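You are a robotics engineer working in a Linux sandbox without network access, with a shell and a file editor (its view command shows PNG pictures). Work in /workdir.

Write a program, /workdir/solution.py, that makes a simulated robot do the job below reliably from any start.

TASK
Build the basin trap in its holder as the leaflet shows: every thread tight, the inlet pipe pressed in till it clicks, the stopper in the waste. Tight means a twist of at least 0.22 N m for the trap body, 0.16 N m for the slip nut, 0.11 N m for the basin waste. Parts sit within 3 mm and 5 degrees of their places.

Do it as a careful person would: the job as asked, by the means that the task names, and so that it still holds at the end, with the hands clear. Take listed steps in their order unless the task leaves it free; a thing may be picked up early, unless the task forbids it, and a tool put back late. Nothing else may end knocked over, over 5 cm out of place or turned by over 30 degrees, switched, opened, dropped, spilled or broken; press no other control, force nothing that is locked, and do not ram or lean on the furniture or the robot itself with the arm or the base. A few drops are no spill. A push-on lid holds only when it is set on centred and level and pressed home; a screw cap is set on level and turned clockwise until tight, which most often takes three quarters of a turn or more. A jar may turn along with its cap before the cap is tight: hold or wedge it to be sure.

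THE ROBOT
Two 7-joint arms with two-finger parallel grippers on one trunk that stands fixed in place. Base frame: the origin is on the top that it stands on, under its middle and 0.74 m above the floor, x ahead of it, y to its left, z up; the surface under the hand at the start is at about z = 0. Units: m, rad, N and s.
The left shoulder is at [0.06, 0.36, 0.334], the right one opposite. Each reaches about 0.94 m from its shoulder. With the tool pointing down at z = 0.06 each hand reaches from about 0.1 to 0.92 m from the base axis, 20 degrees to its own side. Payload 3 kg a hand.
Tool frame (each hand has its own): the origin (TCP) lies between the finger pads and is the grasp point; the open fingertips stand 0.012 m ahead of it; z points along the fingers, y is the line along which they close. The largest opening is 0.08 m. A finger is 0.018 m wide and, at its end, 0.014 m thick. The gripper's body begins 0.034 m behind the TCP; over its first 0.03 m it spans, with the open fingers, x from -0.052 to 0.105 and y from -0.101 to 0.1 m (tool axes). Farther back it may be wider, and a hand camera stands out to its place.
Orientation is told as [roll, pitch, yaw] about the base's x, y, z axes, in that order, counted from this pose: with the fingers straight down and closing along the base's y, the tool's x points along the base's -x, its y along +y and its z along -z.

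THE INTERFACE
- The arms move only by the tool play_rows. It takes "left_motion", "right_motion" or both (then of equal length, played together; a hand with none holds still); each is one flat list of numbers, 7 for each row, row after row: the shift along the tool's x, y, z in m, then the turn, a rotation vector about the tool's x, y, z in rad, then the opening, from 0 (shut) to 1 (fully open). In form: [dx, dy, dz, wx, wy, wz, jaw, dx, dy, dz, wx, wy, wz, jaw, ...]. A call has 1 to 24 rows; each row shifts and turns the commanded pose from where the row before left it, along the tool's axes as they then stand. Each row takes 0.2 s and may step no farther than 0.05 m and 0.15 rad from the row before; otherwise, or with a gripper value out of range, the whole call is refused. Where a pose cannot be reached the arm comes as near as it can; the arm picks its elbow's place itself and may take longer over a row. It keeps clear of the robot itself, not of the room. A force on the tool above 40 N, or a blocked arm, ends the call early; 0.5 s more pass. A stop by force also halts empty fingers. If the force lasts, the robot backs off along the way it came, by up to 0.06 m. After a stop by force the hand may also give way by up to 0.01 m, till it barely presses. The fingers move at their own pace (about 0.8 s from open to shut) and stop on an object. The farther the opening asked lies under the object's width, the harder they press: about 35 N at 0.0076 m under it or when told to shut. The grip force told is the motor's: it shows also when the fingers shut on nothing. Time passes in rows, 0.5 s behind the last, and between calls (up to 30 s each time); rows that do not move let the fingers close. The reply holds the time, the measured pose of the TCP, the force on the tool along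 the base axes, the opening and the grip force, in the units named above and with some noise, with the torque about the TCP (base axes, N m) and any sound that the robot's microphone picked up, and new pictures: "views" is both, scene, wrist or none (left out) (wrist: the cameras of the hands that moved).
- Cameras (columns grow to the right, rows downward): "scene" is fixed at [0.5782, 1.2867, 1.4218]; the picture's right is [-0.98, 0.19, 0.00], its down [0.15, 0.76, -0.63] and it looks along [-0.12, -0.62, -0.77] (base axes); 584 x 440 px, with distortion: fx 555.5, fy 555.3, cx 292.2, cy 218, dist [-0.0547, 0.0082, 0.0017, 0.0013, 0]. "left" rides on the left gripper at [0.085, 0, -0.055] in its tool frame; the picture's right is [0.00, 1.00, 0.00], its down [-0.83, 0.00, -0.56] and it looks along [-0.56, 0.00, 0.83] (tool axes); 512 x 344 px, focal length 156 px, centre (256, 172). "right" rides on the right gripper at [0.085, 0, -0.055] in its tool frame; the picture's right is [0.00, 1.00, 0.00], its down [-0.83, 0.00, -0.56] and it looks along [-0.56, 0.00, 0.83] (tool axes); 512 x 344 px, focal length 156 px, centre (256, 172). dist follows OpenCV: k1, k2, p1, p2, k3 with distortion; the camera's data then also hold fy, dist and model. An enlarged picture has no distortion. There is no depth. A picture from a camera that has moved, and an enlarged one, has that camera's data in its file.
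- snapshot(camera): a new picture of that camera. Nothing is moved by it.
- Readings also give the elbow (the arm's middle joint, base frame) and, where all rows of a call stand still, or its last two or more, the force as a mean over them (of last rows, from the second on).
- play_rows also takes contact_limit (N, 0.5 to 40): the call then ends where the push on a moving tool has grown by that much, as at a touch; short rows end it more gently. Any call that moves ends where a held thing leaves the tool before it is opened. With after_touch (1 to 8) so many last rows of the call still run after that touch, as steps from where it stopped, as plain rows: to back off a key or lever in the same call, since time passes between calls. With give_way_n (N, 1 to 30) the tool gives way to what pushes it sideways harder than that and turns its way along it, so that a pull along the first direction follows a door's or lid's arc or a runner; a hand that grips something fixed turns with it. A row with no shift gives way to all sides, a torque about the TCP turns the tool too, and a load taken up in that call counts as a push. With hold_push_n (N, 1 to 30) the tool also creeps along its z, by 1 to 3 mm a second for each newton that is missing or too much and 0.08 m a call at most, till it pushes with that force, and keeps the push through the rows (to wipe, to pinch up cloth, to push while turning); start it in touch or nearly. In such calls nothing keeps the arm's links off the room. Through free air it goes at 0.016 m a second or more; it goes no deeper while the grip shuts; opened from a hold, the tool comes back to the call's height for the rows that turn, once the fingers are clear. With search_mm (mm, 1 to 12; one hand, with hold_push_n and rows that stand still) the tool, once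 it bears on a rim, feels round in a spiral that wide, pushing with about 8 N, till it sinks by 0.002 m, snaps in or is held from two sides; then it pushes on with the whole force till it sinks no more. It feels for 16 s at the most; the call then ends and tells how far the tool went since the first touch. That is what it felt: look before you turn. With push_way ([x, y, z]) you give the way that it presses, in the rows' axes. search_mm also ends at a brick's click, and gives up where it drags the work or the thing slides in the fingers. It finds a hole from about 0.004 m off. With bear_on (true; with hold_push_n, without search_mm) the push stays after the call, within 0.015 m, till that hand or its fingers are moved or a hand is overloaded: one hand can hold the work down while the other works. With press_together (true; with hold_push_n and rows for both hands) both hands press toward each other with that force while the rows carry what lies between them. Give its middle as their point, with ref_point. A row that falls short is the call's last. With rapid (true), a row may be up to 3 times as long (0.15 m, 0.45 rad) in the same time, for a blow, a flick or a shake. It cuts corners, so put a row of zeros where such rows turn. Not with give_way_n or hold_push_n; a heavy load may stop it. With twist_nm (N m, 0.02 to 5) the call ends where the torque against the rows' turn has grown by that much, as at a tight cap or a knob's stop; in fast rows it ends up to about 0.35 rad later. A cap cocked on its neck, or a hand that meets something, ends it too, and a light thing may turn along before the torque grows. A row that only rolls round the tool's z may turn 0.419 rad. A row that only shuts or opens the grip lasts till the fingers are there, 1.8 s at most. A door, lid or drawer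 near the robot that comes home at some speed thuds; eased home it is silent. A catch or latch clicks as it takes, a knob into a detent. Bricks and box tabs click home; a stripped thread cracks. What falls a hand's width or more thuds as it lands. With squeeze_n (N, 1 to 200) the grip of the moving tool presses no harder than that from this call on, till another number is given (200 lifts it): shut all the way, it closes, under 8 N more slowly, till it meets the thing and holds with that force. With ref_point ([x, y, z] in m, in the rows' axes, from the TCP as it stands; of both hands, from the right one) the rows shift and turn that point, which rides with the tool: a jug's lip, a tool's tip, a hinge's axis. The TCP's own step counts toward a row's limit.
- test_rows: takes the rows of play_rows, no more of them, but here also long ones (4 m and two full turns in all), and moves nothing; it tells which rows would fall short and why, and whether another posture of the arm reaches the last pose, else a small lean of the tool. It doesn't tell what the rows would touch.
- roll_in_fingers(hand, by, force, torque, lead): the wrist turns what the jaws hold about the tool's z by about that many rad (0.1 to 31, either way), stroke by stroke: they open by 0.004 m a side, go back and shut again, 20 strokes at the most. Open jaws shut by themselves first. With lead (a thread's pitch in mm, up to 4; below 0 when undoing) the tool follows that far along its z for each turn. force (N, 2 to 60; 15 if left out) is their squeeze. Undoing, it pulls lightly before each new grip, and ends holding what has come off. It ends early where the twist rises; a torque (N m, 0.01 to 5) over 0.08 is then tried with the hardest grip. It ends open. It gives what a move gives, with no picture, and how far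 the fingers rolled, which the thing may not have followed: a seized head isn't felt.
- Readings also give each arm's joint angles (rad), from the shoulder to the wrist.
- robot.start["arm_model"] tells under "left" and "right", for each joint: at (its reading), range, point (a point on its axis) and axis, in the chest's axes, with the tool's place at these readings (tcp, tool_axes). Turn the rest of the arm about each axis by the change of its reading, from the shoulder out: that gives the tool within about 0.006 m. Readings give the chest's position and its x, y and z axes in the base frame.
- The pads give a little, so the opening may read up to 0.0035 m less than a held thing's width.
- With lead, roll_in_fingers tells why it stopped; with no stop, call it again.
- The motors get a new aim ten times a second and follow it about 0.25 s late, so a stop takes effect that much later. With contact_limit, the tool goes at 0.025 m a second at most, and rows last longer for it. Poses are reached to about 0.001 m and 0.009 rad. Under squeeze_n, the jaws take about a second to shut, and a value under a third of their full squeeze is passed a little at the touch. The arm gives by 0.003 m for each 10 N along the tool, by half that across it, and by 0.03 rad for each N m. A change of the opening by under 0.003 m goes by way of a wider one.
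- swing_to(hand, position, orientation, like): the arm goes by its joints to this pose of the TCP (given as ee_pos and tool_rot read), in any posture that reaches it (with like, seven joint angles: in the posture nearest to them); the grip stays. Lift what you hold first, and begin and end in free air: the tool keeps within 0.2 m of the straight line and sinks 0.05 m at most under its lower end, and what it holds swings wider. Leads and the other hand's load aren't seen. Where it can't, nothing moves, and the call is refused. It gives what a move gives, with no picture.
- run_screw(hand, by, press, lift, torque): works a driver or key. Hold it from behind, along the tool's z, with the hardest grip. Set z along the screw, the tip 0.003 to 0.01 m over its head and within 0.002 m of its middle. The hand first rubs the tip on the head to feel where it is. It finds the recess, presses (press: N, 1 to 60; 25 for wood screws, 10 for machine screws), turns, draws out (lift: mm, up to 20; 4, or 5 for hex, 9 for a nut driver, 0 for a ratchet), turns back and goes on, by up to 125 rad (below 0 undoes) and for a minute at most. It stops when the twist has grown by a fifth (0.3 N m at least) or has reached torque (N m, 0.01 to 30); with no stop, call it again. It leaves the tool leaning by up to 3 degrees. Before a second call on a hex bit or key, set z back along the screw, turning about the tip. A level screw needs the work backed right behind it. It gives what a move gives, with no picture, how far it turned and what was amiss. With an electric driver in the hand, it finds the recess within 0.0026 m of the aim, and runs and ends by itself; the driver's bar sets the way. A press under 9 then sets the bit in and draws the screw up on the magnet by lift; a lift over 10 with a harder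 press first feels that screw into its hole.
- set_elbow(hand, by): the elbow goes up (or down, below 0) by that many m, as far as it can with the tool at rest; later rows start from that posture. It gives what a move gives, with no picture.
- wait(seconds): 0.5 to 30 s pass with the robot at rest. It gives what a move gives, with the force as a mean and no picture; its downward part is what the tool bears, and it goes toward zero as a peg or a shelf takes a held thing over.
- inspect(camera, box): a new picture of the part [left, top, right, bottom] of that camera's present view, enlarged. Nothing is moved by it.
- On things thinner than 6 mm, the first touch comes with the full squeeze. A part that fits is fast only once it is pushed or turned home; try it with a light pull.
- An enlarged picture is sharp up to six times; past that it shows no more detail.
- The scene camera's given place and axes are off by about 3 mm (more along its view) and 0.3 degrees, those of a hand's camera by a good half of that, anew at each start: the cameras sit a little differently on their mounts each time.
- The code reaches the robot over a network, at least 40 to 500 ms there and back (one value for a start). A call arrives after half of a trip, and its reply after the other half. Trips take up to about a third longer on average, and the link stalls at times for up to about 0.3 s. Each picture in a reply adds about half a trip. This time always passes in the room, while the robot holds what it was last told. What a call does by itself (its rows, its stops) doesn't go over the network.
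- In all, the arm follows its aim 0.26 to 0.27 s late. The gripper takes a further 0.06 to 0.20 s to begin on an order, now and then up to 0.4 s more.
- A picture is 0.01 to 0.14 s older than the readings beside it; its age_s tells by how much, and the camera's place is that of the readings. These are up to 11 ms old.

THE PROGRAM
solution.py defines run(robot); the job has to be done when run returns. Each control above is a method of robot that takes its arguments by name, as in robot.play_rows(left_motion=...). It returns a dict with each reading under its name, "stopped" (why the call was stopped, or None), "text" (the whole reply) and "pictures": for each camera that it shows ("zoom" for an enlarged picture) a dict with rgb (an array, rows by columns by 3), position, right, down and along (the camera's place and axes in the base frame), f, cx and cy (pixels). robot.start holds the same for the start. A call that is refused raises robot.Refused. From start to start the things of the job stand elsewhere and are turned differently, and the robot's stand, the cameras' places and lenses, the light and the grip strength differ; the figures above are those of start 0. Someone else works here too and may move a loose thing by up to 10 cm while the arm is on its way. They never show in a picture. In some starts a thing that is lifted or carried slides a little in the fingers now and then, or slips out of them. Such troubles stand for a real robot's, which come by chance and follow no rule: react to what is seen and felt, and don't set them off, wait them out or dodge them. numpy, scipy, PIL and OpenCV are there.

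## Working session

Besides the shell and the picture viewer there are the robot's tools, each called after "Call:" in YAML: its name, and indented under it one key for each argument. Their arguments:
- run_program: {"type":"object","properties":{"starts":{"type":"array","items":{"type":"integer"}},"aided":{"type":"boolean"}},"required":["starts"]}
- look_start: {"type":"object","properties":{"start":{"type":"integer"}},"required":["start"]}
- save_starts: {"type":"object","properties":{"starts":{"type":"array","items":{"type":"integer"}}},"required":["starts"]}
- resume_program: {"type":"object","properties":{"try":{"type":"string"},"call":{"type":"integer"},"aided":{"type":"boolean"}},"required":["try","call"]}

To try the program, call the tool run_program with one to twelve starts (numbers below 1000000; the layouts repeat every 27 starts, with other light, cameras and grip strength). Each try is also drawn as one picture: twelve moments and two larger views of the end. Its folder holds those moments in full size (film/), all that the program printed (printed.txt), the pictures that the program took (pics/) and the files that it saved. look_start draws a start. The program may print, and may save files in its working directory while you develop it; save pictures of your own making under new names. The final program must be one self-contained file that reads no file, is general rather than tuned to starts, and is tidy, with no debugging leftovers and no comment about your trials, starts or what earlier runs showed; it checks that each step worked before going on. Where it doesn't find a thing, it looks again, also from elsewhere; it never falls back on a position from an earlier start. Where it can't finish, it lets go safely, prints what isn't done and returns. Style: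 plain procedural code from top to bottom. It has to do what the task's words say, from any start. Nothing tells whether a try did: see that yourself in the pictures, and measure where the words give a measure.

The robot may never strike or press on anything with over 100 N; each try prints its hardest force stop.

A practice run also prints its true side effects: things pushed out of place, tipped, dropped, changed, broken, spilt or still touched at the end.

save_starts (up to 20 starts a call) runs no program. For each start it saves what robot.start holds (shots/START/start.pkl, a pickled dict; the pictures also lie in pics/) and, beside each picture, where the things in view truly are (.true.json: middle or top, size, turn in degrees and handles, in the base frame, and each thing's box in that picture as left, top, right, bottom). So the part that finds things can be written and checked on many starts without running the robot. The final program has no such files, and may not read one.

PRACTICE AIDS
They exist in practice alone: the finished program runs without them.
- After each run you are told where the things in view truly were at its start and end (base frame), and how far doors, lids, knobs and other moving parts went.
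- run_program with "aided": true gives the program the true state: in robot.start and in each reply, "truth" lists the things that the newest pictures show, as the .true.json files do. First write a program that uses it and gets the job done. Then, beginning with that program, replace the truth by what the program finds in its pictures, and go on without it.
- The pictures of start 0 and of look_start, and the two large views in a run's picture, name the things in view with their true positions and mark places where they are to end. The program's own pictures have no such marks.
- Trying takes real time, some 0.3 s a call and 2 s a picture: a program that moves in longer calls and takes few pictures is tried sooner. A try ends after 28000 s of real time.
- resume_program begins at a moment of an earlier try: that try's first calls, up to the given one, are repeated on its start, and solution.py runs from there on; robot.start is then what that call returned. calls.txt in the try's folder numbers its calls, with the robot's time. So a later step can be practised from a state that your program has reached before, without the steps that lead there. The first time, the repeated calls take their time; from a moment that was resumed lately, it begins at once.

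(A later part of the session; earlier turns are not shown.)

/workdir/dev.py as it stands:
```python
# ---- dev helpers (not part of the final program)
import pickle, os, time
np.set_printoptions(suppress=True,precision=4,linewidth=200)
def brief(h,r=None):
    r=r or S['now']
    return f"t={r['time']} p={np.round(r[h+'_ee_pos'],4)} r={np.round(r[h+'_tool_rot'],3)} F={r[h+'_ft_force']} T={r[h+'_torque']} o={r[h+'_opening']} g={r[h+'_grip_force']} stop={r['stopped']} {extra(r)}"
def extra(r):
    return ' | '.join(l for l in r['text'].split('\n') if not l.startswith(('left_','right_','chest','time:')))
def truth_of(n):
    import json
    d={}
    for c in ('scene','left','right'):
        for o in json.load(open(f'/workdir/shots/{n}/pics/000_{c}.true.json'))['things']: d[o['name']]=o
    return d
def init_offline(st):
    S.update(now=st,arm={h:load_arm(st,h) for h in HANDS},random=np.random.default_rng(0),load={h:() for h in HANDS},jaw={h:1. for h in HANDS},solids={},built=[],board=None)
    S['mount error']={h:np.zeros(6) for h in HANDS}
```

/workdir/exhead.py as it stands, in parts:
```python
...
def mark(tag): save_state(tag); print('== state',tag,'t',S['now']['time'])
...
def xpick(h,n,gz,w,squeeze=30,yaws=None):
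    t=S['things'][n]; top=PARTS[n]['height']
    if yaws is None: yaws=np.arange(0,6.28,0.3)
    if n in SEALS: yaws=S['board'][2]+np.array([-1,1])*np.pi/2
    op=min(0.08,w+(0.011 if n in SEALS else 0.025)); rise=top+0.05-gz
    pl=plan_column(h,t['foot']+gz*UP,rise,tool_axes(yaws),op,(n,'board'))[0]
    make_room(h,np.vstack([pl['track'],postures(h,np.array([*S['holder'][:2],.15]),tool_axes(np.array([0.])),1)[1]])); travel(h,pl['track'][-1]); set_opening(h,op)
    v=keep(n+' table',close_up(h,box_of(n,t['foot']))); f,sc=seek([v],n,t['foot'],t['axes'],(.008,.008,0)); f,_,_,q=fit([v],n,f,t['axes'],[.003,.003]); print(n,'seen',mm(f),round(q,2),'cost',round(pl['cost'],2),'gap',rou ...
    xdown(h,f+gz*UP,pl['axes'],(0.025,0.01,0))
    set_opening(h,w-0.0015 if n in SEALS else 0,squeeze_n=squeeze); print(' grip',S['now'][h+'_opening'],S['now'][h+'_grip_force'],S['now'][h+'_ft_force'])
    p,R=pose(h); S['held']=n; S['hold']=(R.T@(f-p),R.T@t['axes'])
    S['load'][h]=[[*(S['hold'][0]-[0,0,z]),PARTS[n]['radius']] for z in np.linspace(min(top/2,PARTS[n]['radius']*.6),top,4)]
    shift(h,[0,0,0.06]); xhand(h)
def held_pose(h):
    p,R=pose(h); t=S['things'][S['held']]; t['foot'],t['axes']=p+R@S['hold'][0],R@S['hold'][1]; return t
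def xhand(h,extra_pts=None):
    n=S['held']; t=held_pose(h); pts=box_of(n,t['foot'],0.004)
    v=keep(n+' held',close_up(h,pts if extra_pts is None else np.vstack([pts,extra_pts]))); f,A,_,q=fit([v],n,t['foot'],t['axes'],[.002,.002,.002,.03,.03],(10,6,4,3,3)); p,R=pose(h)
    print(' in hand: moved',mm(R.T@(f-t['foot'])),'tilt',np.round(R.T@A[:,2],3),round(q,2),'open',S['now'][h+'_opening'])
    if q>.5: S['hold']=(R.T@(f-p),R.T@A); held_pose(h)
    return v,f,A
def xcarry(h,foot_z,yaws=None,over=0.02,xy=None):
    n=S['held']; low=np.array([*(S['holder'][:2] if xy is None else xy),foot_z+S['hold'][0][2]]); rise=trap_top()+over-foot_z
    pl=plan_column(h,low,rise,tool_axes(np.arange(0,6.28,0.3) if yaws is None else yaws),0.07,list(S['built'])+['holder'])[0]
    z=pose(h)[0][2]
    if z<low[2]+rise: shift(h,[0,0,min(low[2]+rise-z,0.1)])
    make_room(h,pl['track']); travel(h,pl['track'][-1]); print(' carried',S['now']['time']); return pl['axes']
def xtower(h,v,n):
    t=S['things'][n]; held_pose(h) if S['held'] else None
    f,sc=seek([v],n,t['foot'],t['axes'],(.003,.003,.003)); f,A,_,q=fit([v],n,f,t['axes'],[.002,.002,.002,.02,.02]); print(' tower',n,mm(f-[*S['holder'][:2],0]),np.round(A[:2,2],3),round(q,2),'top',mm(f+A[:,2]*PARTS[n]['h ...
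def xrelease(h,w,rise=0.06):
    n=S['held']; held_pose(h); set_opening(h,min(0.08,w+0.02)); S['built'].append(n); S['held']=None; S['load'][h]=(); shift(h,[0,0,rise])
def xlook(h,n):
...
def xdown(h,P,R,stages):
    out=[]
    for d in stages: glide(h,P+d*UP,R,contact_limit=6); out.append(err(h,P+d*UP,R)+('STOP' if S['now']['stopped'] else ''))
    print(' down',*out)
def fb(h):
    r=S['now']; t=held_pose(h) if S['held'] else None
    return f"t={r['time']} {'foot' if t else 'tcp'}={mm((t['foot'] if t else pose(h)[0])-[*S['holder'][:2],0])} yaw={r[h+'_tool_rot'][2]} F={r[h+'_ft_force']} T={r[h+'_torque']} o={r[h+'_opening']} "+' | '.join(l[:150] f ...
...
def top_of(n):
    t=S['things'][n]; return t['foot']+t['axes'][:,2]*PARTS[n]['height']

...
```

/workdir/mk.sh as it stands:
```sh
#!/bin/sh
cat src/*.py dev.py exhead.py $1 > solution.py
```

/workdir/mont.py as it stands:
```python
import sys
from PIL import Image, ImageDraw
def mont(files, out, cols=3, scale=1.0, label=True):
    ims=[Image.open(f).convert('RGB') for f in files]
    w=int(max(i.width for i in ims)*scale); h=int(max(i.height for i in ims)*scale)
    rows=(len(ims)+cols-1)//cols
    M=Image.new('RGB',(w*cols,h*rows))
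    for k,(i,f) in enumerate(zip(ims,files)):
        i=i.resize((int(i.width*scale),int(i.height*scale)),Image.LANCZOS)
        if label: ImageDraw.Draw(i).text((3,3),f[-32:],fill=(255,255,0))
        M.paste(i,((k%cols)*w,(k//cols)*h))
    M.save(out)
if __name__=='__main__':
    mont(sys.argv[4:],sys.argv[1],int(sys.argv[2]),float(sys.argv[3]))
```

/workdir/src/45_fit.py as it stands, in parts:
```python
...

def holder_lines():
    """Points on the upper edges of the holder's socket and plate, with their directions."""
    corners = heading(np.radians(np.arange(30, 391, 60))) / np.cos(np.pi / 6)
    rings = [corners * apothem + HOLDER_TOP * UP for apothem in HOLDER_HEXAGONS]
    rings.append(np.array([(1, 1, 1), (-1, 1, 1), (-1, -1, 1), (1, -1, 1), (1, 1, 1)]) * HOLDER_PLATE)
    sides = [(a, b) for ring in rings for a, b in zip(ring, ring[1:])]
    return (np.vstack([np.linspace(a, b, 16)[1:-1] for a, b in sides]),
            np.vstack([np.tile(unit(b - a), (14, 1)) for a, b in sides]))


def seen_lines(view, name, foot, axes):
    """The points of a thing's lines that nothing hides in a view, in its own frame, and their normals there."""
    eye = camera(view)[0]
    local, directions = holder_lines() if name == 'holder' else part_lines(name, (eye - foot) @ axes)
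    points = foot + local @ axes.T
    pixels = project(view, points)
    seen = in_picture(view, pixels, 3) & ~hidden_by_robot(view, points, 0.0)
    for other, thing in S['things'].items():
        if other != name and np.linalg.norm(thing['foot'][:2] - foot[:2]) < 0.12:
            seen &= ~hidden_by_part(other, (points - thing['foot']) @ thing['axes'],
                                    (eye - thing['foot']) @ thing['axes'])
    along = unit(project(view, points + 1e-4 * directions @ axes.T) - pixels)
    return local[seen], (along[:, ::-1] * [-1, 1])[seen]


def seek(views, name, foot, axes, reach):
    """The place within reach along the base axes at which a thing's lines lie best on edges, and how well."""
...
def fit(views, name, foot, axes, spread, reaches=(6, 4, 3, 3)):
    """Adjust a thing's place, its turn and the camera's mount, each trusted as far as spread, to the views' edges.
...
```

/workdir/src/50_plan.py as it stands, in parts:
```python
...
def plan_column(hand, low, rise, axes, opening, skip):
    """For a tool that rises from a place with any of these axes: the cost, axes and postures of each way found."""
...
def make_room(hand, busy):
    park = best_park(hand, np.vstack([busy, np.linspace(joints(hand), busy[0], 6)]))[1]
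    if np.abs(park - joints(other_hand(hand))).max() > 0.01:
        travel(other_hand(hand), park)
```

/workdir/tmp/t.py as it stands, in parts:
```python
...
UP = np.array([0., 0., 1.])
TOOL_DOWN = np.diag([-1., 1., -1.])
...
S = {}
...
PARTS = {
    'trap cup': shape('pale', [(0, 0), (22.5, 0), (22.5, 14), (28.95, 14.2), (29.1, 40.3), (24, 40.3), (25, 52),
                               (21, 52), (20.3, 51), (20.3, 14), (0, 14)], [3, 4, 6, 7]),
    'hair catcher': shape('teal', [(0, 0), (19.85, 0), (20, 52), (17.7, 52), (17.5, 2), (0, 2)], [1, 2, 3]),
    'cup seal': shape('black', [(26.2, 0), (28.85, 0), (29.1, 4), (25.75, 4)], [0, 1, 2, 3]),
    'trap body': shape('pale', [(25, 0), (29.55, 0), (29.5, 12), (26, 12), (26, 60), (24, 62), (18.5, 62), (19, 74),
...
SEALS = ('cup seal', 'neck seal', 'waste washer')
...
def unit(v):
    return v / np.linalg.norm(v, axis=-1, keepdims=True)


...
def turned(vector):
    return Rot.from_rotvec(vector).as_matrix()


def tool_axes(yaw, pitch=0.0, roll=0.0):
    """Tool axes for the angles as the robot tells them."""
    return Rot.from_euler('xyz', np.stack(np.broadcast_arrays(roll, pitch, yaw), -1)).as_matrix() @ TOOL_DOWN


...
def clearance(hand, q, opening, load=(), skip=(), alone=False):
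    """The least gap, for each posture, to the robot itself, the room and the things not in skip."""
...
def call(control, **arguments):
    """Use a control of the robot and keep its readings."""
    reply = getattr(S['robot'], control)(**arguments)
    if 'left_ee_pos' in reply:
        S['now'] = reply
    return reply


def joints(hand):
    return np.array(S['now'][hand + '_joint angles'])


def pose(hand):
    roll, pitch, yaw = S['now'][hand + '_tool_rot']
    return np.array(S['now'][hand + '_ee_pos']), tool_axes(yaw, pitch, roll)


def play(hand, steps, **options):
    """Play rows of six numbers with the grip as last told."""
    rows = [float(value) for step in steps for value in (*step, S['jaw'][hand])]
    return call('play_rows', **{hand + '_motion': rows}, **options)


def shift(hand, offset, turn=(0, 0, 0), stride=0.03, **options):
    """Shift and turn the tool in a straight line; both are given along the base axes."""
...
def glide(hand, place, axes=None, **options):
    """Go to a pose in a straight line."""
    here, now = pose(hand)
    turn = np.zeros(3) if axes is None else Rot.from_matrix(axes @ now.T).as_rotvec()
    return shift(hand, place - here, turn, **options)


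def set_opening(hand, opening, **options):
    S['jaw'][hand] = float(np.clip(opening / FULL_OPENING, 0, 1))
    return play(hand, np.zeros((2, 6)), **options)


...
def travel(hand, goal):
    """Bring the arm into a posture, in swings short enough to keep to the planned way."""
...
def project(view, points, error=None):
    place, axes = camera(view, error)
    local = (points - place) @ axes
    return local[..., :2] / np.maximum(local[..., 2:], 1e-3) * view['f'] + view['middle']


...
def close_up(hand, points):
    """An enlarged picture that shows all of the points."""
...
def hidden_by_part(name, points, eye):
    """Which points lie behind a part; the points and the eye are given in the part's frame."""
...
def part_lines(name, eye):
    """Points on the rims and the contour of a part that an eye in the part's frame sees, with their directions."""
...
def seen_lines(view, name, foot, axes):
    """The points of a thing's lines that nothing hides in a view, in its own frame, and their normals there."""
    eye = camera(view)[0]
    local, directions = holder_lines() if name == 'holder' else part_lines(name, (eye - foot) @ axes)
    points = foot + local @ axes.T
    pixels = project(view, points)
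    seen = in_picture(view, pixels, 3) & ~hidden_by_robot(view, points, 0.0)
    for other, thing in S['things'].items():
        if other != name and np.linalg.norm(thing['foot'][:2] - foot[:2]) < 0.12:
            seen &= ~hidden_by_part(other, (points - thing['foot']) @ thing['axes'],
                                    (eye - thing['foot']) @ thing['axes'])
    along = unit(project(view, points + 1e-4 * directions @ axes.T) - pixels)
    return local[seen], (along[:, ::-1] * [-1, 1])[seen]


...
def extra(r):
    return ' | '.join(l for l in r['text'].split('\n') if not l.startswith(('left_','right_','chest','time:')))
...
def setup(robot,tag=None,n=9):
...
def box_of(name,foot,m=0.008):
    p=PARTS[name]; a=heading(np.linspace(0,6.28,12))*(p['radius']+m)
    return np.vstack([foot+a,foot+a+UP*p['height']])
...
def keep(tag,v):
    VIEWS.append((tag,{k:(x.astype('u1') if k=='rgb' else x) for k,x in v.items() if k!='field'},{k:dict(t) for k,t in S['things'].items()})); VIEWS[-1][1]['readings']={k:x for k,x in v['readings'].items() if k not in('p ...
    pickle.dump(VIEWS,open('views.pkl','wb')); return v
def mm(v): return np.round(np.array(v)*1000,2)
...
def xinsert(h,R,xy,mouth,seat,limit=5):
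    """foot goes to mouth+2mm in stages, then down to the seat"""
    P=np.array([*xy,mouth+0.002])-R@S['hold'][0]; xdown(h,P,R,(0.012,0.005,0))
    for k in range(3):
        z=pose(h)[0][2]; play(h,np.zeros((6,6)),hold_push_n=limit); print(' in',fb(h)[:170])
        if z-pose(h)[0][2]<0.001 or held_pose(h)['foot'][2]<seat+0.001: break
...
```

Call:
resume_program:
  try: "012_start9"
  call: 64

```text
start 9: the program ran to its end; ended at 196 s after 72 calls; force stops 0; side effects: none; picture: runs/016_start9/film.png
truly, at the start (base frame, m): trap cup middle [0.197, 0.065, 0.026], turned -43.0 degrees; hair catcher middle [0.34, 0.501, 0.026], turned -18.0 degrees; cup seal middle [0.306, 0.32, 0.02], turned -80.0 degrees; dip pipe middle [0.325, -0.125, 0.055], turned -84.0 degrees; neck seal middle [0.319, 0.246, 0.021], turned -80.0 degrees; waste washer middle [0.33, 0.177, 0.02], turned -80.0 degrees; waste stopper middle [0.164, 0.227, 0.014], turned 78.0 degrees; trap body middle [0.481, 0.302, 0.037], turned 80.0 degrees; slip nut middle [0.456, -0.071, 0.012], turned 53.0 degrees; inlet pipe middle [0.453, -0.199, 0.024], turned -72.0 degrees; basin waste middle [0.173, -0.106, 0.019], turned -32.0 degrees; trap leaflet middle [0.627, -0.031, 0.133], turned -97.0 degrees; seal board middle [0.318, 0.25, 0.009], turned -80.0 degrees
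truly, at the end (base frame, m): trap cup middle [0.341, 0.05, 0.036], turned -90.0 degrees; hair catcher middle [0.341, 0.05, 0.049], turned -18.0 degrees; cup seal middle [0.308, 0.319, 0.02], turned -92.0 degrees; dip pipe middle [0.325, -0.125, 0.055], turned -84.0 degrees; neck seal middle [0.32, 0.251, 0.021], turned -81.0 degrees; waste washer middle [0.331, 0.182, 0.02], turned -81.0 degrees; waste stopper middle [0.164, 0.227, 0.014], turned 78.0 degrees; trap body middle [0.481, 0.302, 0.037], turned 80.0 degrees; slip nut middle [0.456, -0.071, 0.012], turned 53.0 degrees; inlet pipe middle [0.453, -0.199, 0.024], turned -72.0 degrees; basin waste middle [0.173, -0.106, 0.019], turned -32.0 degrees; seal board middle [0.319, 0.256, 0.009], turned -81.0 degrees
 down [-0.77 -0.84  0.8 ][-2.  2. -2.] [-0.17 -0.14 -0.8 ][-1. -7.  7.]
touch at 0.0222 True
0.005 0.002
 down [-0.27 -1.14 -0.2 ][ 9.  4. -2.] [0.33 0.06 0.4 ][-3.  4. -2.]
   shut 114.5 [-3.55  0.23  7.71] [0.03 0.  ] 0.87 0.0537 0.6
   up 116.0 [-2.31  0.51 10.01] [ 0.02 -0.  ] 0.84 0.0562 1.3
   6s 123.0 [ 1.44  0.11 14.88] [ 0.05 -0.  ] 0.5 0.0557 0.0
  on rib [307.33 321.59  18.  ] 0.83
0.005 0.004
 down [-0.03 -0.39 -0.8 ][ 3.  1. -2.] [0.47 0.41 0.2 ][2. 0. 4.]
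   shut 131.5 [-4.78  0.19  8.05] [ 0.04 -0.  ] 0.88 0.0542 0.6
   up 132.8 [-4.27 -0.21 11.19] [ 0.04 -0.  ] 0.87 0.0542 1.0
   6s 139.8 [ 4.64 -1.43 13.5 ] [-0.01 -0.05] 0.56 0.0538 0.1
  on rib [307.46 322.95  18.  ] 0.83
0.005 0.007
 down [-0.26 -0.55 -1.8 ][-2. -0. -5.] [-0.26  0.25  0.1 ][0. 0. 5.]
   shut 149.8 [-1.71 -1.79  6.38] [0.03 0.01] 0.55 0.0514 0.9
   up 151.1 [-1.82 -1.87  9.92] [0.03 0.01] 0.52 0.0514 1.5
   6s 158.1 [ 1.53  0.31 14.78] [ 0.03 -0.  ] 0.46 0.0507 0.1
  on rib [308.15 324.11  18.  ] 0.83
0.008 0.004
 down [-0.85  0.09  0.7 ][-3. -2. -5.] [-0.15  0.89  0.9 ][-3.  6.  3.]
   shut 166.5 [-3.07  0.17 10.9 ] [0.03 0.  ] 0.9 0.0545 1.0
   up 167.8 [-2.81  0.09 12.23] [0.03 0.  ] 0.85 0.0545 1.7
   6s 174.9 [ 3.76  0.84 11.91] [-0.01  0.02] 0.29 0.0538 0.0
  on rib [308.43 323.77  18.  ] 0.83
0.008 0.007
 down [0.57 0.33 1.5 ][-2. -2. -2.] [ 0.77  0.43 -0.1 ][-2. -2. -2.]
   shut 183.5 [-2.21 -1.69  8.66] [0.03 0.  ] 0.58 0.0511 0.9
   up 184.8 [-3.15 -1.73 13.23] [0.04 0.01] 0.51 0.0511 0.7
   6s 191.8 [ 2.29  1.5  12.69] [-0.01  0.04] 0.25 0.0504 0.1
  on rib [306.7  322.26  18.  ] 0.31
```

```bash
cd /workdir
python3 - <<'E'
p='/workdir/src/45_fit.py'; s=open(p).read()
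s=s.replace("""    points = foot + local @ axes.T
    pixels = project(view, points)
    seen = in_picture""","""    if name == S['held'] and name in SEALS:
        local = squashed(local, PARTS[name]['radius'], view['readings'][view['hand'] + '_opening'])
    points = foot + local @ axes.T
    pixels = project(view, points)
    seen = in_picture""")
s=s.replace("def holder_lines():",'''def squashed(points, radius, width):
    """Points of a soft ring that is pressed to an oval of this width along its y."""
    dent = max(radius - width / 2, 0)
    return points + unit(points * [1, 1, 0]) * [dent * (1 - 0.5 * dent / radius), -dent, 0]


def holder_lines():''')
open(p,'w').write(s)
E
cat > ex5.py <<'E'
def run(robot):
    setup(robot,'c'); h='right'
    for n,forces in (('cup seal',(2,3,5,8)),('neck seal',(2,4,8)),('waste washer',(2,4,10))):
        t=S['things'][n]; w=2*PARTS[n]['radius']
        pl=plan_column(h,t['foot']+0.009*UP,0.045,tool_axes(S['board'][2]+np.array([-1,1])*np.pi/2),w+.011,(n,'board'))[0]
        make_room(h,pl['track']); travel(h,pl['track'][-1]); set_opening(h,w+.011); R=pl['axes']; t['axes']=R@TOOL_DOWN
        def see(tag):
            S['held']=n; p,R=pose(h); v=keep(n+tag,close_up(h,box_of(n,p-.004*UP,0.012)))
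            f,sc=seek([v],n,p-.006*UP,t['axes'],(.004,.002,.009)); f,A,_,q=fit([v],n,f,t['axes'],[.002,.002,.002,.05,.05],(10,6,4,3,3)); S['held']=None
            return f"{tag} {mm(R.T@(f-p)).round(1)} {(R.T@A[:,2])[0]:.2f} q{q:.1f} o{S['now'][h+'_opening']} g{S['now'][h+'_grip_force']}"
        f=t['foot']
        for F in forces:
            v=close_up(h,box_of(n,f)); f,sc=seek([v],n,f,t['axes'],(.008,.008,0)); f,_,_,q=fit([v],n,f,t['axes'],[.003,.003])
            if q<.6: print('lost',n); break
            glide(h,f+.02*UP,R); glide(h,f+0.0065*UP,R,contact_limit=5); set_opening(h,0,squeeze_n=F); o=[see('shut')]
            shift(h,[0,0,0.012]); o.append(see('up')); call('wait',seconds=6); o.append(see('6s')); print(n,F,*o)
            glide(h,f+0.008*UP,R,contact_limit=3); set_opening(h,w+.011); shift(h,[0,0,0.045])
E
./mk.sh ex5.py
```

```text
(no output)
```

Call:
resume_program:
  try: "012_start9"
  call: 64

```text
start 9: the program ran to its end; ended at 166 s after 41 calls; force stops 0; side effects: none; picture: runs/017_start9/film.png
truly, at the start (base frame, m): trap cup middle [0.197, 0.065, 0.026], turned -43.0 degrees; hair catcher middle [0.34, 0.501, 0.026], turned -18.0 degrees; cup seal middle [0.306, 0.32, 0.02], turned -80.0 degrees; dip pipe middle [0.325, -0.125, 0.055], turned -84.0 degrees; neck seal middle [0.319, 0.246, 0.021], turned -80.0 degrees; waste washer middle [0.33, 0.177, 0.02], turned -80.0 degrees; waste stopper middle [0.164, 0.227, 0.014], turned 78.0 degrees; trap body middle [0.481, 0.302, 0.037], turned 80.0 degrees; slip nut middle [0.456, -0.071, 0.012], turned 53.0 degrees; inlet pipe middle [0.453, -0.199, 0.024], turned -72.0 degrees; basin waste middle [0.173, -0.106, 0.019], turned -32.0 degrees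; trap leaflet middle [0.627, -0.031, 0.133], turned -97.0 degrees; seal board middle [0.318, 0.25, 0.009], turned -80.0 degrees
truly, at the end (base frame, m): trap cup middle [0.341, 0.05, 0.036], turned -90.0 degrees; hair catcher middle [0.341, 0.05, 0.049], turned -18.0 degrees; cup seal middle [0.317, 0.262, 0.021], turned -74.0 degrees; dip pipe middle [0.325, -0.125, 0.055], turned -84.0 degrees; neck seal middle [0.312, 0.281, 0.02], turned -126.0 degrees; waste washer middle [0.329, 0.185, 0.019], turned -80.0 degrees; waste stopper middle [0.164, 0.227, 0.014], turned 78.0 degrees; trap body middle [0.481, 0.302, 0.037], turned 80.0 degrees; slip nut middle [0.456, -0.071, 0.012], turned 53.0 degrees; inlet pipe middle [0.453, -0.199, 0.024], turned -72.0 degrees; basin waste middle [0.173, -0.106, 0.019], turned -32.0 degrees; seal board middle [0.316, 0.265, 0.009], turned -80.0 degrees; trap leaflet middle [0.627, -0.031, 0.133], turned -97.0 degrees
cup seal 2 shut [-4.1  0.  12.6] -0.00 q0.3 o0.0369 g1.3 up [ 3.9  0.1 14.5] 0.02 q0.2 o0.0268 g0.1 6s [ 2.1  0.  -1.1] 0.02 q0.3 o0.0006 g0.0
lost cup seal
neck seal 2 shut [ 1.6 -0.   7.7] -0.02 q0.3 o0.0005 g0.1 up [-3.5  0.2  5.8] -0.01 q0.2 o0.0005 g0.1 6s [-3.6  0.2  3.7] -0.02 q0.2 o0.0005 g0.0
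lost neck seal
lost waste washer
```

```bash
cd /workdir && d=$(ls -d runs/* | tail -1); python3 mont.py tmp/a.png 4 0.6 $(ls $d/pics/*zoom*.png | tail -12 | head -8)
```

```text
(no output)
```

View /workdir/tmp/a.png

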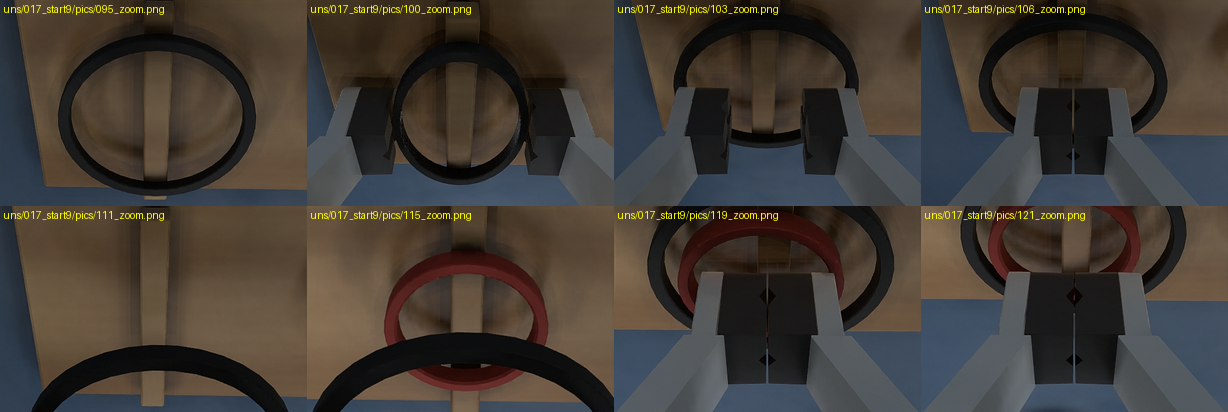

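```bash
cd /workdir && cat > ex5.py <<'E'
def run(robot):
    setup(robot,'c'); h='right'
    for n,opens in (('waste washer',(38.5,35,28,18)),('neck seal',(37.5,34,27,17)),('cup seal',(45,32,25))):
        t=S['things'][n]; w=2*PARTS[n]['radius']
        pl=plan_column(h,t['foot']+0.009*UP,0.045,tool_axes(S['board'][2]+np.array([-1,1])*np.pi/2),w+.010,(n,'board'))[0]
        make_room(h,pl['track']); travel(h,pl['track'][-1]); set_opening(h,w+.011); R=pl['axes']; t['axes']=R@TOOL_DOWN
        def see(tag):
            S['held']=n; p,R=pose(h); v=keep(n+tag,close_up(h,box_of(n,p-.004*UP,0.012)))
            f,sc=seek([v],n,p-.008*UP,t['axes'],(.003,.002,.009)); f,A,_,q=fit([v],n,f,t['axes'],[.002,.002,.002,.05,.05],(10,6,4,3,3)); S['held']=None
            return f"{tag} {mm(R.T@(f-p)).round(1)} {(R.T@A[:,2])[0]:.2f} q{q:.1f} o{S['now'][h+'_opening']} g{S['now'][h+'_grip_force']}"
        f=t['foot']
        for F in opens:
            v=close_up(h,box_of(n,f)); f,sc=seek([v],n,f,t['axes'],(.008,.008,0)); f,_,_,q=fit([v],n,f,t['axes'],[.003,.003])
            if q<.6: print('lost',n); break
            glide(h,f+.02*UP,R); glide(h,f+0.0065*UP,R,contact_limit=5); set_opening(h,F/1000,squeeze_n=12); o=[see('shut')]
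            shift(h,[0,0,0.010]); o.append(see('up')); call('wait',seconds=3); o.append(see('3s')); print(n,F,*o)
            if o[-1].split(' q')[1][:3]>'0.4' and float(o[-1].split('[')[1].split(']')[0].split()[2])<12: glide(h,f+0.008*UP,R,contact_limit=3)
            set_opening(h,w+.011); glide(h,f+.05*UP,R)
E
./mk.sh ex5.py
```

```text
(no output)
```

Call:
resume_program:
  try: "012_start9"
  call: 64

```text
start 9: the program ran to its end; ended at 268 s after 141 calls; force stops 0; side effects: none; picture: runs/018_start9/film.png
truly, at the start (base frame, m): trap cup middle [0.197, 0.065, 0.026], turned -43.0 degrees; hair catcher middle [0.34, 0.501, 0.026], turned -18.0 degrees; cup seal middle [0.306, 0.32, 0.02], turned -80.0 degrees; dip pipe middle [0.325, -0.125, 0.055], turned -84.0 degrees; neck seal middle [0.319, 0.246, 0.021], turned -80.0 degrees; waste washer middle [0.33, 0.177, 0.02], turned -80.0 degrees; waste stopper middle [0.164, 0.227, 0.014], turned 78.0 degrees; trap body middle [0.481, 0.302, 0.037], turned 80.0 degrees; slip nut middle [0.456, -0.071, 0.012], turned 53.0 degrees; inlet pipe middle [0.453, -0.199, 0.024], turned -72.0 degrees; basin waste middle [0.173, -0.106, 0.019], turned -32.0 degrees; trap leaflet middle [0.627, -0.031, 0.133], turned -97.0 degrees; seal board middle [0.318, 0.25, 0.009], turned -80.0 degrees
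truly, at the end (base frame, m): trap cup middle [0.341, 0.05, 0.036], turned -90.0 degrees; hair catcher middle [0.341, 0.05, 0.049], turned -18.0 degrees; cup seal middle [0.307, 0.315, 0.02], turned -82.0 degrees; dip pipe middle [0.325, -0.125, 0.055], turned -84.0 degrees; neck seal middle [0.319, 0.242, 0.021], turned -81.0 degrees; waste washer middle [0.327, 0.173, 0.02], turned -81.0 degrees; waste stopper middle [0.164, 0.227, 0.014], turned 78.0 degrees; trap body middle [0.481, 0.302, 0.037], turned 80.0 degrees; slip nut middle [0.456, -0.071, 0.012], turned 53.0 degrees; inlet pipe middle [0.453, -0.199, 0.024], turned -72.0 degrees; basin waste middle [0.173, -0.106, 0.019], turned -32.0 degrees; seal board middle [0.318, 0.249, 0.009], turned -80.0 degrees
waste washer 38.5 shut [ 0.6 -0.3  4.4] -0.00 q0.9 o0.0405 g5.9 up [ 0.9 -0.   4.7] -0.00 q0.9 o0.0405 g5.6 3s [ 0.5 -0.2  4.7] -0.00 q0.8 o0.0405 g5.5
waste washer 35 shut [ 2.2 -0.2  3.7] -0.02 q0.8 o0.04 g10.8 up [ 2.2 -0.1  3.6] -0.02 q0.8 o0.04 g10.6 3s [ 2.2 -0.1  3.6] -0.02 q0.8 o0.04 g10.4
waste washer 28 shut [1.6 0.1 4.8] -0.02 q0.8 o0.04 g10.2 up [ 1.9 -0.   4.8] -0.02 q0.8 o0.04 g10.1 3s [ 1.8 -0.1  5. ] -0.02 q0.8 o0.04 g10.2
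waste washer 18 shut [ 2.2 -0.4  5.1] -0.02 q0.8 o0.0397 g10.3 up [ 2.3 -0.1  4.8] -0.02 q0.8 o0.0397 g10.4 3s [ 2.5 -0.3  4.6] -0.02 q0.8 o0.0397 g10.5
neck seal 37.5 shut [-1.4  0.5  5.9] -0.04 q0.5 o0.0353 g0.9 up [-0.5  0.   8.9] -0.02 q0.5 o0.0373 g0.1 3s [-0.8  0.3 15.3] -0.02 q0.6 o0.0373 g0.1
neck seal 34 shut [ 2.9 -0.   4.6] 0.01 q0.4 o0.0323 g1.6 up [ 2.3 -0.2  9.6] -0.00 q0.4 o0.0319 g0.1 3s [ 2.5 -0.3 14.5] 0.01 q0.4 o0.0334 g0.5
neck seal 27 shut [1.3 1.6 7.4] 0.01 q0.4 o0.027 g1.4 up [-1.9  0.5 14.3] -0.01 q0.3 o0.0269 g1.2 3s [ 2.4  1.6 16.6] -0.01 q0.4 o0.0269 g0.8
neck seal 17 shut [-3.   1.6 12.1] -0.02 q0.4 o0.0182 g3.0 up [-2.3  0.4 11.1] -0.01 q0.3 o0.0181 g4.1 3s [-1.   1.  10.5] -0.01 q0.3 o0.0186 g3.9
cup seal 45 shut [-0.6 -1.7  9.5] -0.03 q0.4 o0.0452 g1.8 up [-1.6 -1.6 16.2] -0.03 q0.4 o0.045 g0.9 3s [ 0.5 -0.3 15.7] 0.00 q0.3 o0.0446 g0.1
cup seal 32 shut [-0.6 -0.5 10.5] -0.01 q0.3 o0.0325 g0.7 up [ 0.   0.  16.5] -0.02 q0.3 o0.0325 g0.8 3s [-2.5  0.  16.3] -0.02 q0.3 o0.0325 g1.3
cup seal 25 shut [-2.7  0.7 11.3] -0.01 q0.4 o0.0266 g7.0 up [1.3 1.1 8.6] -0.01 q0.3 o0.0266 g7.3 3s [1.4 1.9 8.8] -0.02 q0.3 o0.0266 g7.5
```

```bash
cd /workdir && cat > tmp/f6.py <<'E'
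import pickle,cv2,numpy as np
Vs=pickle.load(open('/workdir/runs/018_start9/views.pkl','rb'))
ims=[np.clip(Vs[i][1]['rgb']*1.6,0,255).astype('u1')[:,80:432] for i in (12,13,18,19,21,23,27,28)]
cv2.imwrite('/workdir/tmp/a.png',cv2.resize(np.vstack([np.hstack(ims[:4]),np.hstack(ims[4:])])[...,::-1],None,fx=.85,fy=.85,interpolation=cv2.INTER_AREA))
E
python3 tmp/f6.py
```

```text
(no output)
```

View /workdir/tmp/a.png

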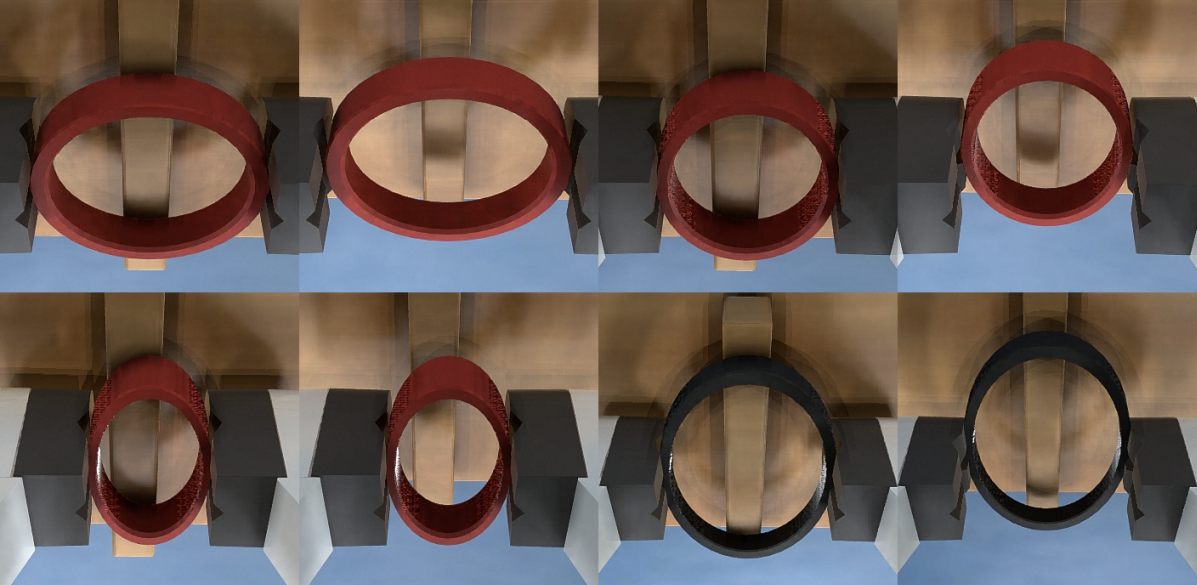

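```bash
cd /workdir
python3 - <<'E'
p='/workdir/src/45_fit.py'; s=open(p).read()
a=s.index("def squashed("); b=s.index("def holder_lines")
s=s[:a]+s[b:]
s=s.replace("""    if name == S['held'] and name in SEALS:
        local = squashed(local, PARTS[name]['radius'], view['readings'][view['hand'] + '_opening'])
""","")
s=s.replace("part_lines(name, (eye - foot) @ axes)","part_lines(name, np.linalg.solve(axes, eye - foot))")
s=s.replace("""            seen &= ~hidden_by_part(other, (points - thing['foot']) @ thing['axes'],
                                    (eye - thing['foot']) @ thing['axes'])""","""            inward = np.linalg.inv(thing['axes']).T
            seen &= ~hidden_by_part(other, (points - thing['foot']) @ inward, (eye - thing['foot']) @ inward)""")
open(p,'w').write(s)
E
cat > tmp/f4.py <<'E'
class Rb: start=pickle.load(open('/workdir/shots/9/start.pkl','rb'))
setup(Rb)
Vs=pickle.load(open('/workdir/runs/018_start9/views.pkl','rb'))
for i,n in ((12,'neck seal'),(18,'neck seal'),(22,'neck seal'),(27,'cup seal'),(31,'cup seal')):
    tag,v,things=Vs[i]; v['rgb']=v['rgb'].astype('f4'); S['things']={}; S['now']=v['readings']; p,R=pose('right'); o=S['now']['right_opening']; out=[]
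    for sx in (1,1.05,1.1,1.15,1.2,1.3):
      for sz in (1,1.1,1.2,1.35):
        A=R@TOOL_DOWN@np.diag([sx,o/2/PARTS[n]['radius'],sz])
        f,sc=seek([v],n,p-.007*UP,A,(.003,.001,.005)); f,A,_,q=fit([v],n,f,A,[.002,.002,.002,.01,.01],(10,6,4,3)); out.append((round(q,2),sx,sz,mm(R.T@(f-p))))
    print(tag,o,*sorted(out,key=lambda x:-x[0])[:3])
E
cat src/*.py dev.py exhead.py tmp/f4.py > tmp/t.py; python3 tmp/t.py | sed 's/np.float64//g;s/array//g'
```

```text
neck sealshut 0.0353 (np.float32(0.56), 1, 1, ([0.08, 0.66, 5.01])) (np.float32(0.51), 1.05, 1, ([-1.94,  0.56,  6.36])) (np.float32(0.47), 1, 1.1, ([0.62, 0.74, 5.29]))
neck sealshut 0.027 (np.float32(0.59), 1, 1, ([1.86, 0.12, 4.01])) (np.float32(0.58), 1.05, 1, ([-0.45, -0.04,  5.5 ])) (np.float32(0.5), 1, 1.2, ([2.03, 0.16, 5.18]))
neck sealup 0.0181 (np.float32(0.51), 1, 1, ([1.72, 0.08, 5.19])) (np.float32(0.51), 1.05, 1, ([0.3 , 0.07, 6.29])) (np.float32(0.46), 1, 1.1, ([1.23, 0.5 , 5.55]))
cup sealshut 0.0325 (np.float32(0.77), 1, 1, ([2.89, 0.25, 3.55])) (np.float32(0.66), 1, 1.35, ([2.56, 0.24, 5.23])) (np.float32(0.64), 1, 1.1, ([2.77, 0.26, 4.06]))
cup sealup 0.0266 (np.float32(0.83), 1, 1, ([1.49, 0.19, 2.81])) (np.float32(0.65), 1, 1.1, ([1.48, 0.19, 3.25])) (np.float32(0.57), 1.1, 1, ([0.25, 0.15, 4.62]))
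```

```bash
cd /workdir && python3 - <<'E'
p='/workdir/exhead.py'; s=open(p).read()
s=s.replace("set_opening(h,w-0.0015 if n in SEALS else 0,squeeze_n=squeeze); print","set_opening(h,0,squeeze_n=squeeze); print")
s=s.replace("S['hold']=(R.T@(f-p),R.T@t['axes'])","S['hold']=(R.T@(f-p),R.T@t['axes'] if n not in('cup seal','neck seal') else TOOL_DOWN@np.diag([1,.465,1])); print(' hold',mm(S['hold'][0]))")
s=s.replace("    n=S['held']; held_pose(h); set_opening(h,min(0.08,w+0.02));","    n=S['held']; t=held_pose(h); t['axes']=t['axes']/np.linalg.norm(t['axes'],axis=0); set_opening(h,min(0.08,w+0.02));")
s+='''
def xfind(h,n,seat,zr=0.008):
    t=S['things'][n]; v=keep(n+' built',close_up(h,box_of(n,seat,0.012))); best=None
    for tx,ty in [(0,0)]+[(.15*np.cos(a),.15*np.sin(a)) for a in np.arange(8)*np.pi/4]:
        A=turned([tx,ty,0]); f,sc=seek([v],n,seat+UP*(zr-.002),A,(.004,.004,zr))
        if best is None or sc>best[0]: best=(sc,f,A)
    f,A,_,q=fit([v],n,best[1],best[2],[.002,.002,.002,.05,.05],(10,6,4,3)); t['foot'],t['axes']=f,A; print(' found',n,mm(f-[*S['holder'][:2],0]),np.round(A[:2,2],3),round(q,2))
def xring(h,n,under,w,seat,over=0.03):
    R=xcarry(h,top_of(under)[2],over=over); c=top_of(under); v,f,A=xhand(h,box_of(under,S['things'][under]['foot'])[12:]); S['things'][under]['foot'],S['things'][under]['axes']=xtower(h,v,under); c=top_of(under)
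    P=c-R@S['hold'][0]; P[2]=c[2]+0.0128; xdown(h,P,R,(0.01,0.004,0)); print(fb(h)); xhand(h)
    set_opening(h,w+0.004); print(fb(h)); xrelease(h,w-0.01,0.03); xfind(h,n,np.array([*c[:2],seat]))
'''
open(p,'w').write(s)
E
cat > ex5.py <<'E'
def run(robot):
    setup(robot,'c'); h='right'
    xpick(h,'cup seal',0.0105,0.058,10); mark('d')
    xring(h,'cup seal','hair catcher',0.058,0.05); mark('e')
E
./mk.sh ex5.py
```

```text
(no output)
```

Call:
resume_program:
  try: "012_start9"
  call: 64

```text
start 9: the program ran to its end; ended at 132 s after 28 calls; force stops 0; side effects: none; picture: runs/019_start9/film.png
truly, at the start (base frame, m): trap cup middle [0.197, 0.065, 0.026], turned -43.0 degrees; hair catcher middle [0.34, 0.501, 0.026], turned -18.0 degrees; cup seal middle [0.306, 0.32, 0.02], turned -80.0 degrees; dip pipe middle [0.325, -0.125, 0.055], turned -84.0 degrees; neck seal middle [0.319, 0.246, 0.021], turned -80.0 degrees; waste washer middle [0.33, 0.177, 0.02], turned -80.0 degrees; waste stopper middle [0.164, 0.227, 0.014], turned 78.0 degrees; trap body middle [0.481, 0.302, 0.037], turned 80.0 degrees; slip nut middle [0.456, -0.071, 0.012], turned 53.0 degrees; inlet pipe middle [0.453, -0.199, 0.024], turned -72.0 degrees; basin waste middle [0.173, -0.106, 0.019], turned -32.0 degrees; trap leaflet middle [0.627, -0.031, 0.133], turned -97.0 degrees; seal board middle [0.318, 0.25, 0.009], turned -80.0 degrees
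truly, at the end (base frame, m): trap cup middle [0.341, 0.05, 0.036], turned -90.0 degrees; hair catcher middle [0.341, 0.05, 0.049], turned -18.0 degrees; cup seal middle [0.341, 0.05, 0.052], turned -134.0 degrees; dip pipe middle [0.325, -0.125, 0.055], turned -84.0 degrees; neck seal middle [0.319, 0.246, 0.021], turned -80.0 degrees; waste washer middle [0.33, 0.177, 0.02], turned -80.0 degrees; waste stopper middle [0.164, 0.227, 0.014], turned 78.0 degrees; trap body middle [0.481, 0.302, 0.037], turned 80.0 degrees; slip nut middle [0.456, -0.071, 0.012], turned 53.0 degrees; inlet pipe middle [0.453, -0.199, 0.024], turned -72.0 degrees; basin waste middle [0.173, -0.106, 0.019], turned -32.0 degrees; seal board middle [0.318, 0.25, 0.009], turned -80.0 degrees; trap leaflet middle [0.627, -0.031, 0.133], turned -97.0 degrees
cup seal seen [306.57 319.51  18.  ] 0.86 cost 2.3 gap 0.004
 down [-0.47  0.19 -0.1 ][ 4. -4.  1.] [-0.57 -0.81 -0.5 ][ 3.  2. -4.] [-0.47 -0.11  0.5 ][-2.  2.  2.]
 grip 0.0269 7.7 [0.1, 0.0, 0.0]
 hold [ 0.01 -0.15 11.  ]
 in hand: moved [ 0.33  0.05 -0.56] tilt [-0.002 -0.005 -1.   ] 0.85 open 0.0269
== state d t 116.2
 carried 124.0
 in hand: moved [-0.05 -0.33 -0.17] tilt [-0.003 -0.005 -1.   ] 0.91 open 0.0269
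 tower hair catcher [ 1.47 -0.34 23.52] [-0.004  0.001] 0.88 top [ 1.24 -0.31 75.52]
 down [-0.51  0.07 -0.12][0. 0. 0.] [0.19 0.47 0.78][ 1. -1.  0.] [ 0.29  0.47 -0.82][0. 0. 0.]
t=127.7 foot=[ 1.54  0.16 77.23] yaw=2.4 F=[-0.2, -1.0, -0.3] T=[-0.02, 0.0, 0.03] o=0.0269 
 in hand: moved [ 0.28  0.46 -0.18] tilt [-0.007 -0.006 -1.   ] 0.87 open 0.0269
t=129.5 foot=[ 1.33 -0.57 77.21] yaw=2.4 F=[-0.2, 0.1, -0.1] T=[0.03, 0.01, 0.01] o=0.0618 
 found cup seal [ 1.01 -0.05 50.14] [-0.01   0.011] 0.69
== state e t 131.6
```

```bash
cd /workdir && d=$(ls -d runs/* | tail -1); tail -1 $d/calls.txt;  python3 mont.py tmp/a.png 4 0.6 $(ls $d/pics/*zoom*.png | tail -4)
```

```text
92 131.8 s inspect
```

View /workdir/tmp/a.png

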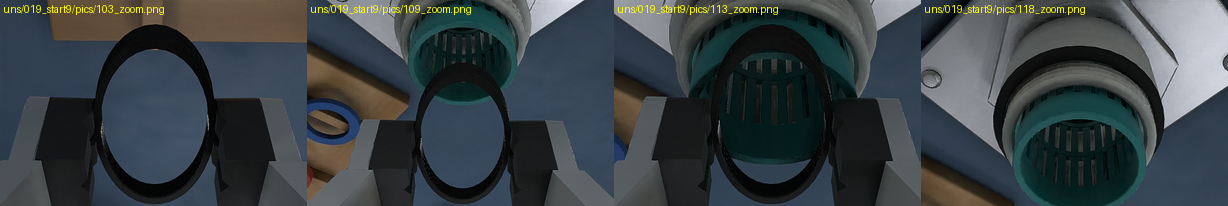

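```bash
cd /workdir; cat > ex5.py <<'E'
def run(robot):
    setup(robot,'e'); h='right'
    xpick(h,'trap body',0.076,0.038,30,yaws=np.radians(80)+np.array([-.6,-.3,0,.3,.6]))
    R=xcarry(h,0.05,over=0.02,yaws=np.arange(3.3,4.6,.2)); c=top_of('trap cup'); v,f,A=xhand(h,box_of('trap cup',c-.03*UP)); S['things']['trap cup']['foot'],S['things']['trap cup']['axes']=xtower(h,v,'trap cup'); c=top_of('trap cup')
    xinsert(h,R,c[:2],c[2],0.05,4); mark('f'); print(extra(S['now']))
    for k in range(7):
        play(h,[[0,0,0,0,0,0.1]]*8,hold_push_n=4,twist_nm=0.15); print(fb(h))
        if S['now']['stopped']: break
    mark('g')
E
./mk.sh ex5.py
```

```text
(no output)
```

Call:
resume_program:
  try: "019_start9"
  call: 91

```text
start 9: the program ran to its end; ended at 177 s after 29 calls; force stops 0; side effects: bt body is still touched; picture: runs/020_start9/film.png
truly, at the start (base frame, m): trap cup middle [0.197, 0.065, 0.026], turned -43.0 degrees; hair catcher middle [0.34, 0.501, 0.026], turned -18.0 degrees; cup seal middle [0.306, 0.32, 0.02], turned -80.0 degrees; dip pipe middle [0.325, -0.125, 0.055], turned -84.0 degrees; neck seal middle [0.319, 0.246, 0.021], turned -80.0 degrees; waste washer middle [0.33, 0.177, 0.02], turned -80.0 degrees; waste stopper middle [0.164, 0.227, 0.014], turned 78.0 degrees; trap body middle [0.481, 0.302, 0.037], turned 80.0 degrees; slip nut middle [0.456, -0.071, 0.012], turned 53.0 degrees; inlet pipe middle [0.453, -0.199, 0.024], turned -72.0 degrees; basin waste middle [0.173, -0.106, 0.019], turned -32.0 degrees; trap leaflet middle [0.627, -0.031, 0.133], turned -97.0 degrees; seal board middle [0.318, 0.25, 0.009], turned -80.0 degrees
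truly, at the end (base frame, m): trap cup middle [0.34, 0.05, 0.036], turned -92.0 degrees; hair catcher middle [0.341, 0.05, 0.049], turned -20.0 degrees; cup seal middle [0.34, 0.05, 0.052], turned -138.0 degrees; dip pipe middle [0.325, -0.125, 0.055], turned -84.0 degrees; neck seal middle [0.319, 0.246, 0.021], turned -80.0 degrees; waste washer middle [0.33, 0.177, 0.02], turned -80.0 degrees; waste stopper middle [0.164, 0.227, 0.014], turned 78.0 degrees; trap body middle [0.33, 0.042, 0.094], turned -142.0 degrees; slip nut middle [0.456, -0.071, 0.012], turned 53.0 degrees; inlet pipe middle [0.453, -0.199, 0.024], turned -72.0 degrees; basin waste middle [0.173, -0.106, 0.019], turned -32.0 degrees; seal board middle [0.318, 0.25, 0.009], turned -80.0 degrees; trap leaflet middle [0.627, -0.031, 0.133], turned -97.0 degrees
trap body seen [478.63 289.27   0.  ] 0.8 cost 0.65 gap 0.083
 down [-0.23  0.83  0.3 ][-4.  0. -1.] [-0.13 -1.27 -0.7 ][-4.  0. -1.] [-0.63  0.63  0.5 ][5. 0. 8.]
 grip 0.0393 26.8 [-0.4, -0.2, -0.1]
 hold [ 0.32 -0.35 75.4 ]
 in hand: moved [-0.1  -0.57 -1.14] tilt [ 0.009 -0.001 -1.   ] 0.67 open 0.0393
 carried 154.1
 in hand: moved [0.47 1.54 0.78] tilt [ 0.006 -0.001 -1.   ] 0.68 open 0.0393
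 tower trap cup [ 0.43 -0.41 11.71] [0.012 0.007] 0.68 top [ 1.07 -0.05 63.71]
 down [-0.36 -0.92 -0.45][ 6. -4. -2.] [ 0.44 -0.02 -0.05][-4.  3. -2.] [-0.16 -0.32 -0.75][-3. -6.  7.]
 in t=159.7 foot=[ 1.73 -0.2  59.37] yaw=-2.976 F=[-0.5, -1.5, 5.3] T=[-0.07, 0.04, -0.03] o=0.0393 
 in t=161.6 foot=[ 1.73 -0.2  59.37] yaw=-2.976 F=[-0.9, -1.0, 2.8] T=[-0.02, 0.05, 0.01] o=0.0393 
== state f t 161.6
right joints allow a turn about the tool's z of: [4.538, -1.396]
t=163.9 foot=[ 0.25 -0.69 59.06] yaw=2.506 F=[-1.3, -0.9, 2.7] T=[-0.06, -0.02, 0.02] o=0.0393 
t=166.1 foot=[-0.61 -0.49 58.76] yaw=1.705 F=[-0.9, -0.9, 3.5] T=[0.01, 0.08, 0.0] o=0.0393 
t=168.4 foot=[-0.88  0.17 58.56] yaw=0.906 F=[-0.2, -0.6, 3.5] T=[-0.06, -0.03, 0.03] o=0.0393 
t=170.7 foot=[-0.55  0.57 58.26] yaw=0.103 F=[-1.5, -0.7, 2.9] T=[-0.02, 0.0, 0.06] o=0.0393 
t=172.9 foot=[-0.75  0.97 57.96] yaw=-0.695 F=[-0.7, -0.2, 3.4] T=[-0.01, 0.01, 0.0] o=0.0393 
t=175.3 foot=[ 0.06  1.13 57.76] yaw=-1.492 F=[-1.6, -0.6, 0.2] T=[-0.01, 0.15, 0.04] o=0.0393 
t=176.8 foot=[ 0.58  1.44 57.56] yaw=-1.85 F=[-0.5, -0.1, 3.1] T=[-0.01, 0.06, 0.04] o=0.0393 right hand out of reach, approached as far as the arm can: row 4 (row 4: the arm would meet the robot's body; short by 0.0 m and 0.035 rad)
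== state g t 176.8
```

```bash
cd /workdir && d=$(ls -d runs/* | tail -1); tail -9 $d/calls.txt | tr '\n' ';'
```

```text
112 159.7 s play_rows;113 161.6 s play_rows;114 163.9 s play_rows;115 166.1 s play_rows;116 168.4 s play_rows;117 170.7 s play_rows;118 172.9 s play_rows;119 175.3 s play_rows;120 176.8 s play_rows;
```

```bash
cd /workdir && cat > ex5.py <<'E'
def run(robot):
    setup(robot,'g'); h='right'; print(joints('right'),joints('left'),clearance(h,joints(h),.04,skip=S['built']+['holder']),S['arm'][h]['range'][6])
    r=call('roll_in_fingers',hand=h,by=20,force=25,torque=0.3,lead=2.4); print(fb(h)); print(extra(r)); print({k:v for k,v in r.items() if not k.startswith(('left','right','text','chest'))})
    mark('h')
E
./mk.sh ex5.py
```

```text
(no output)
```

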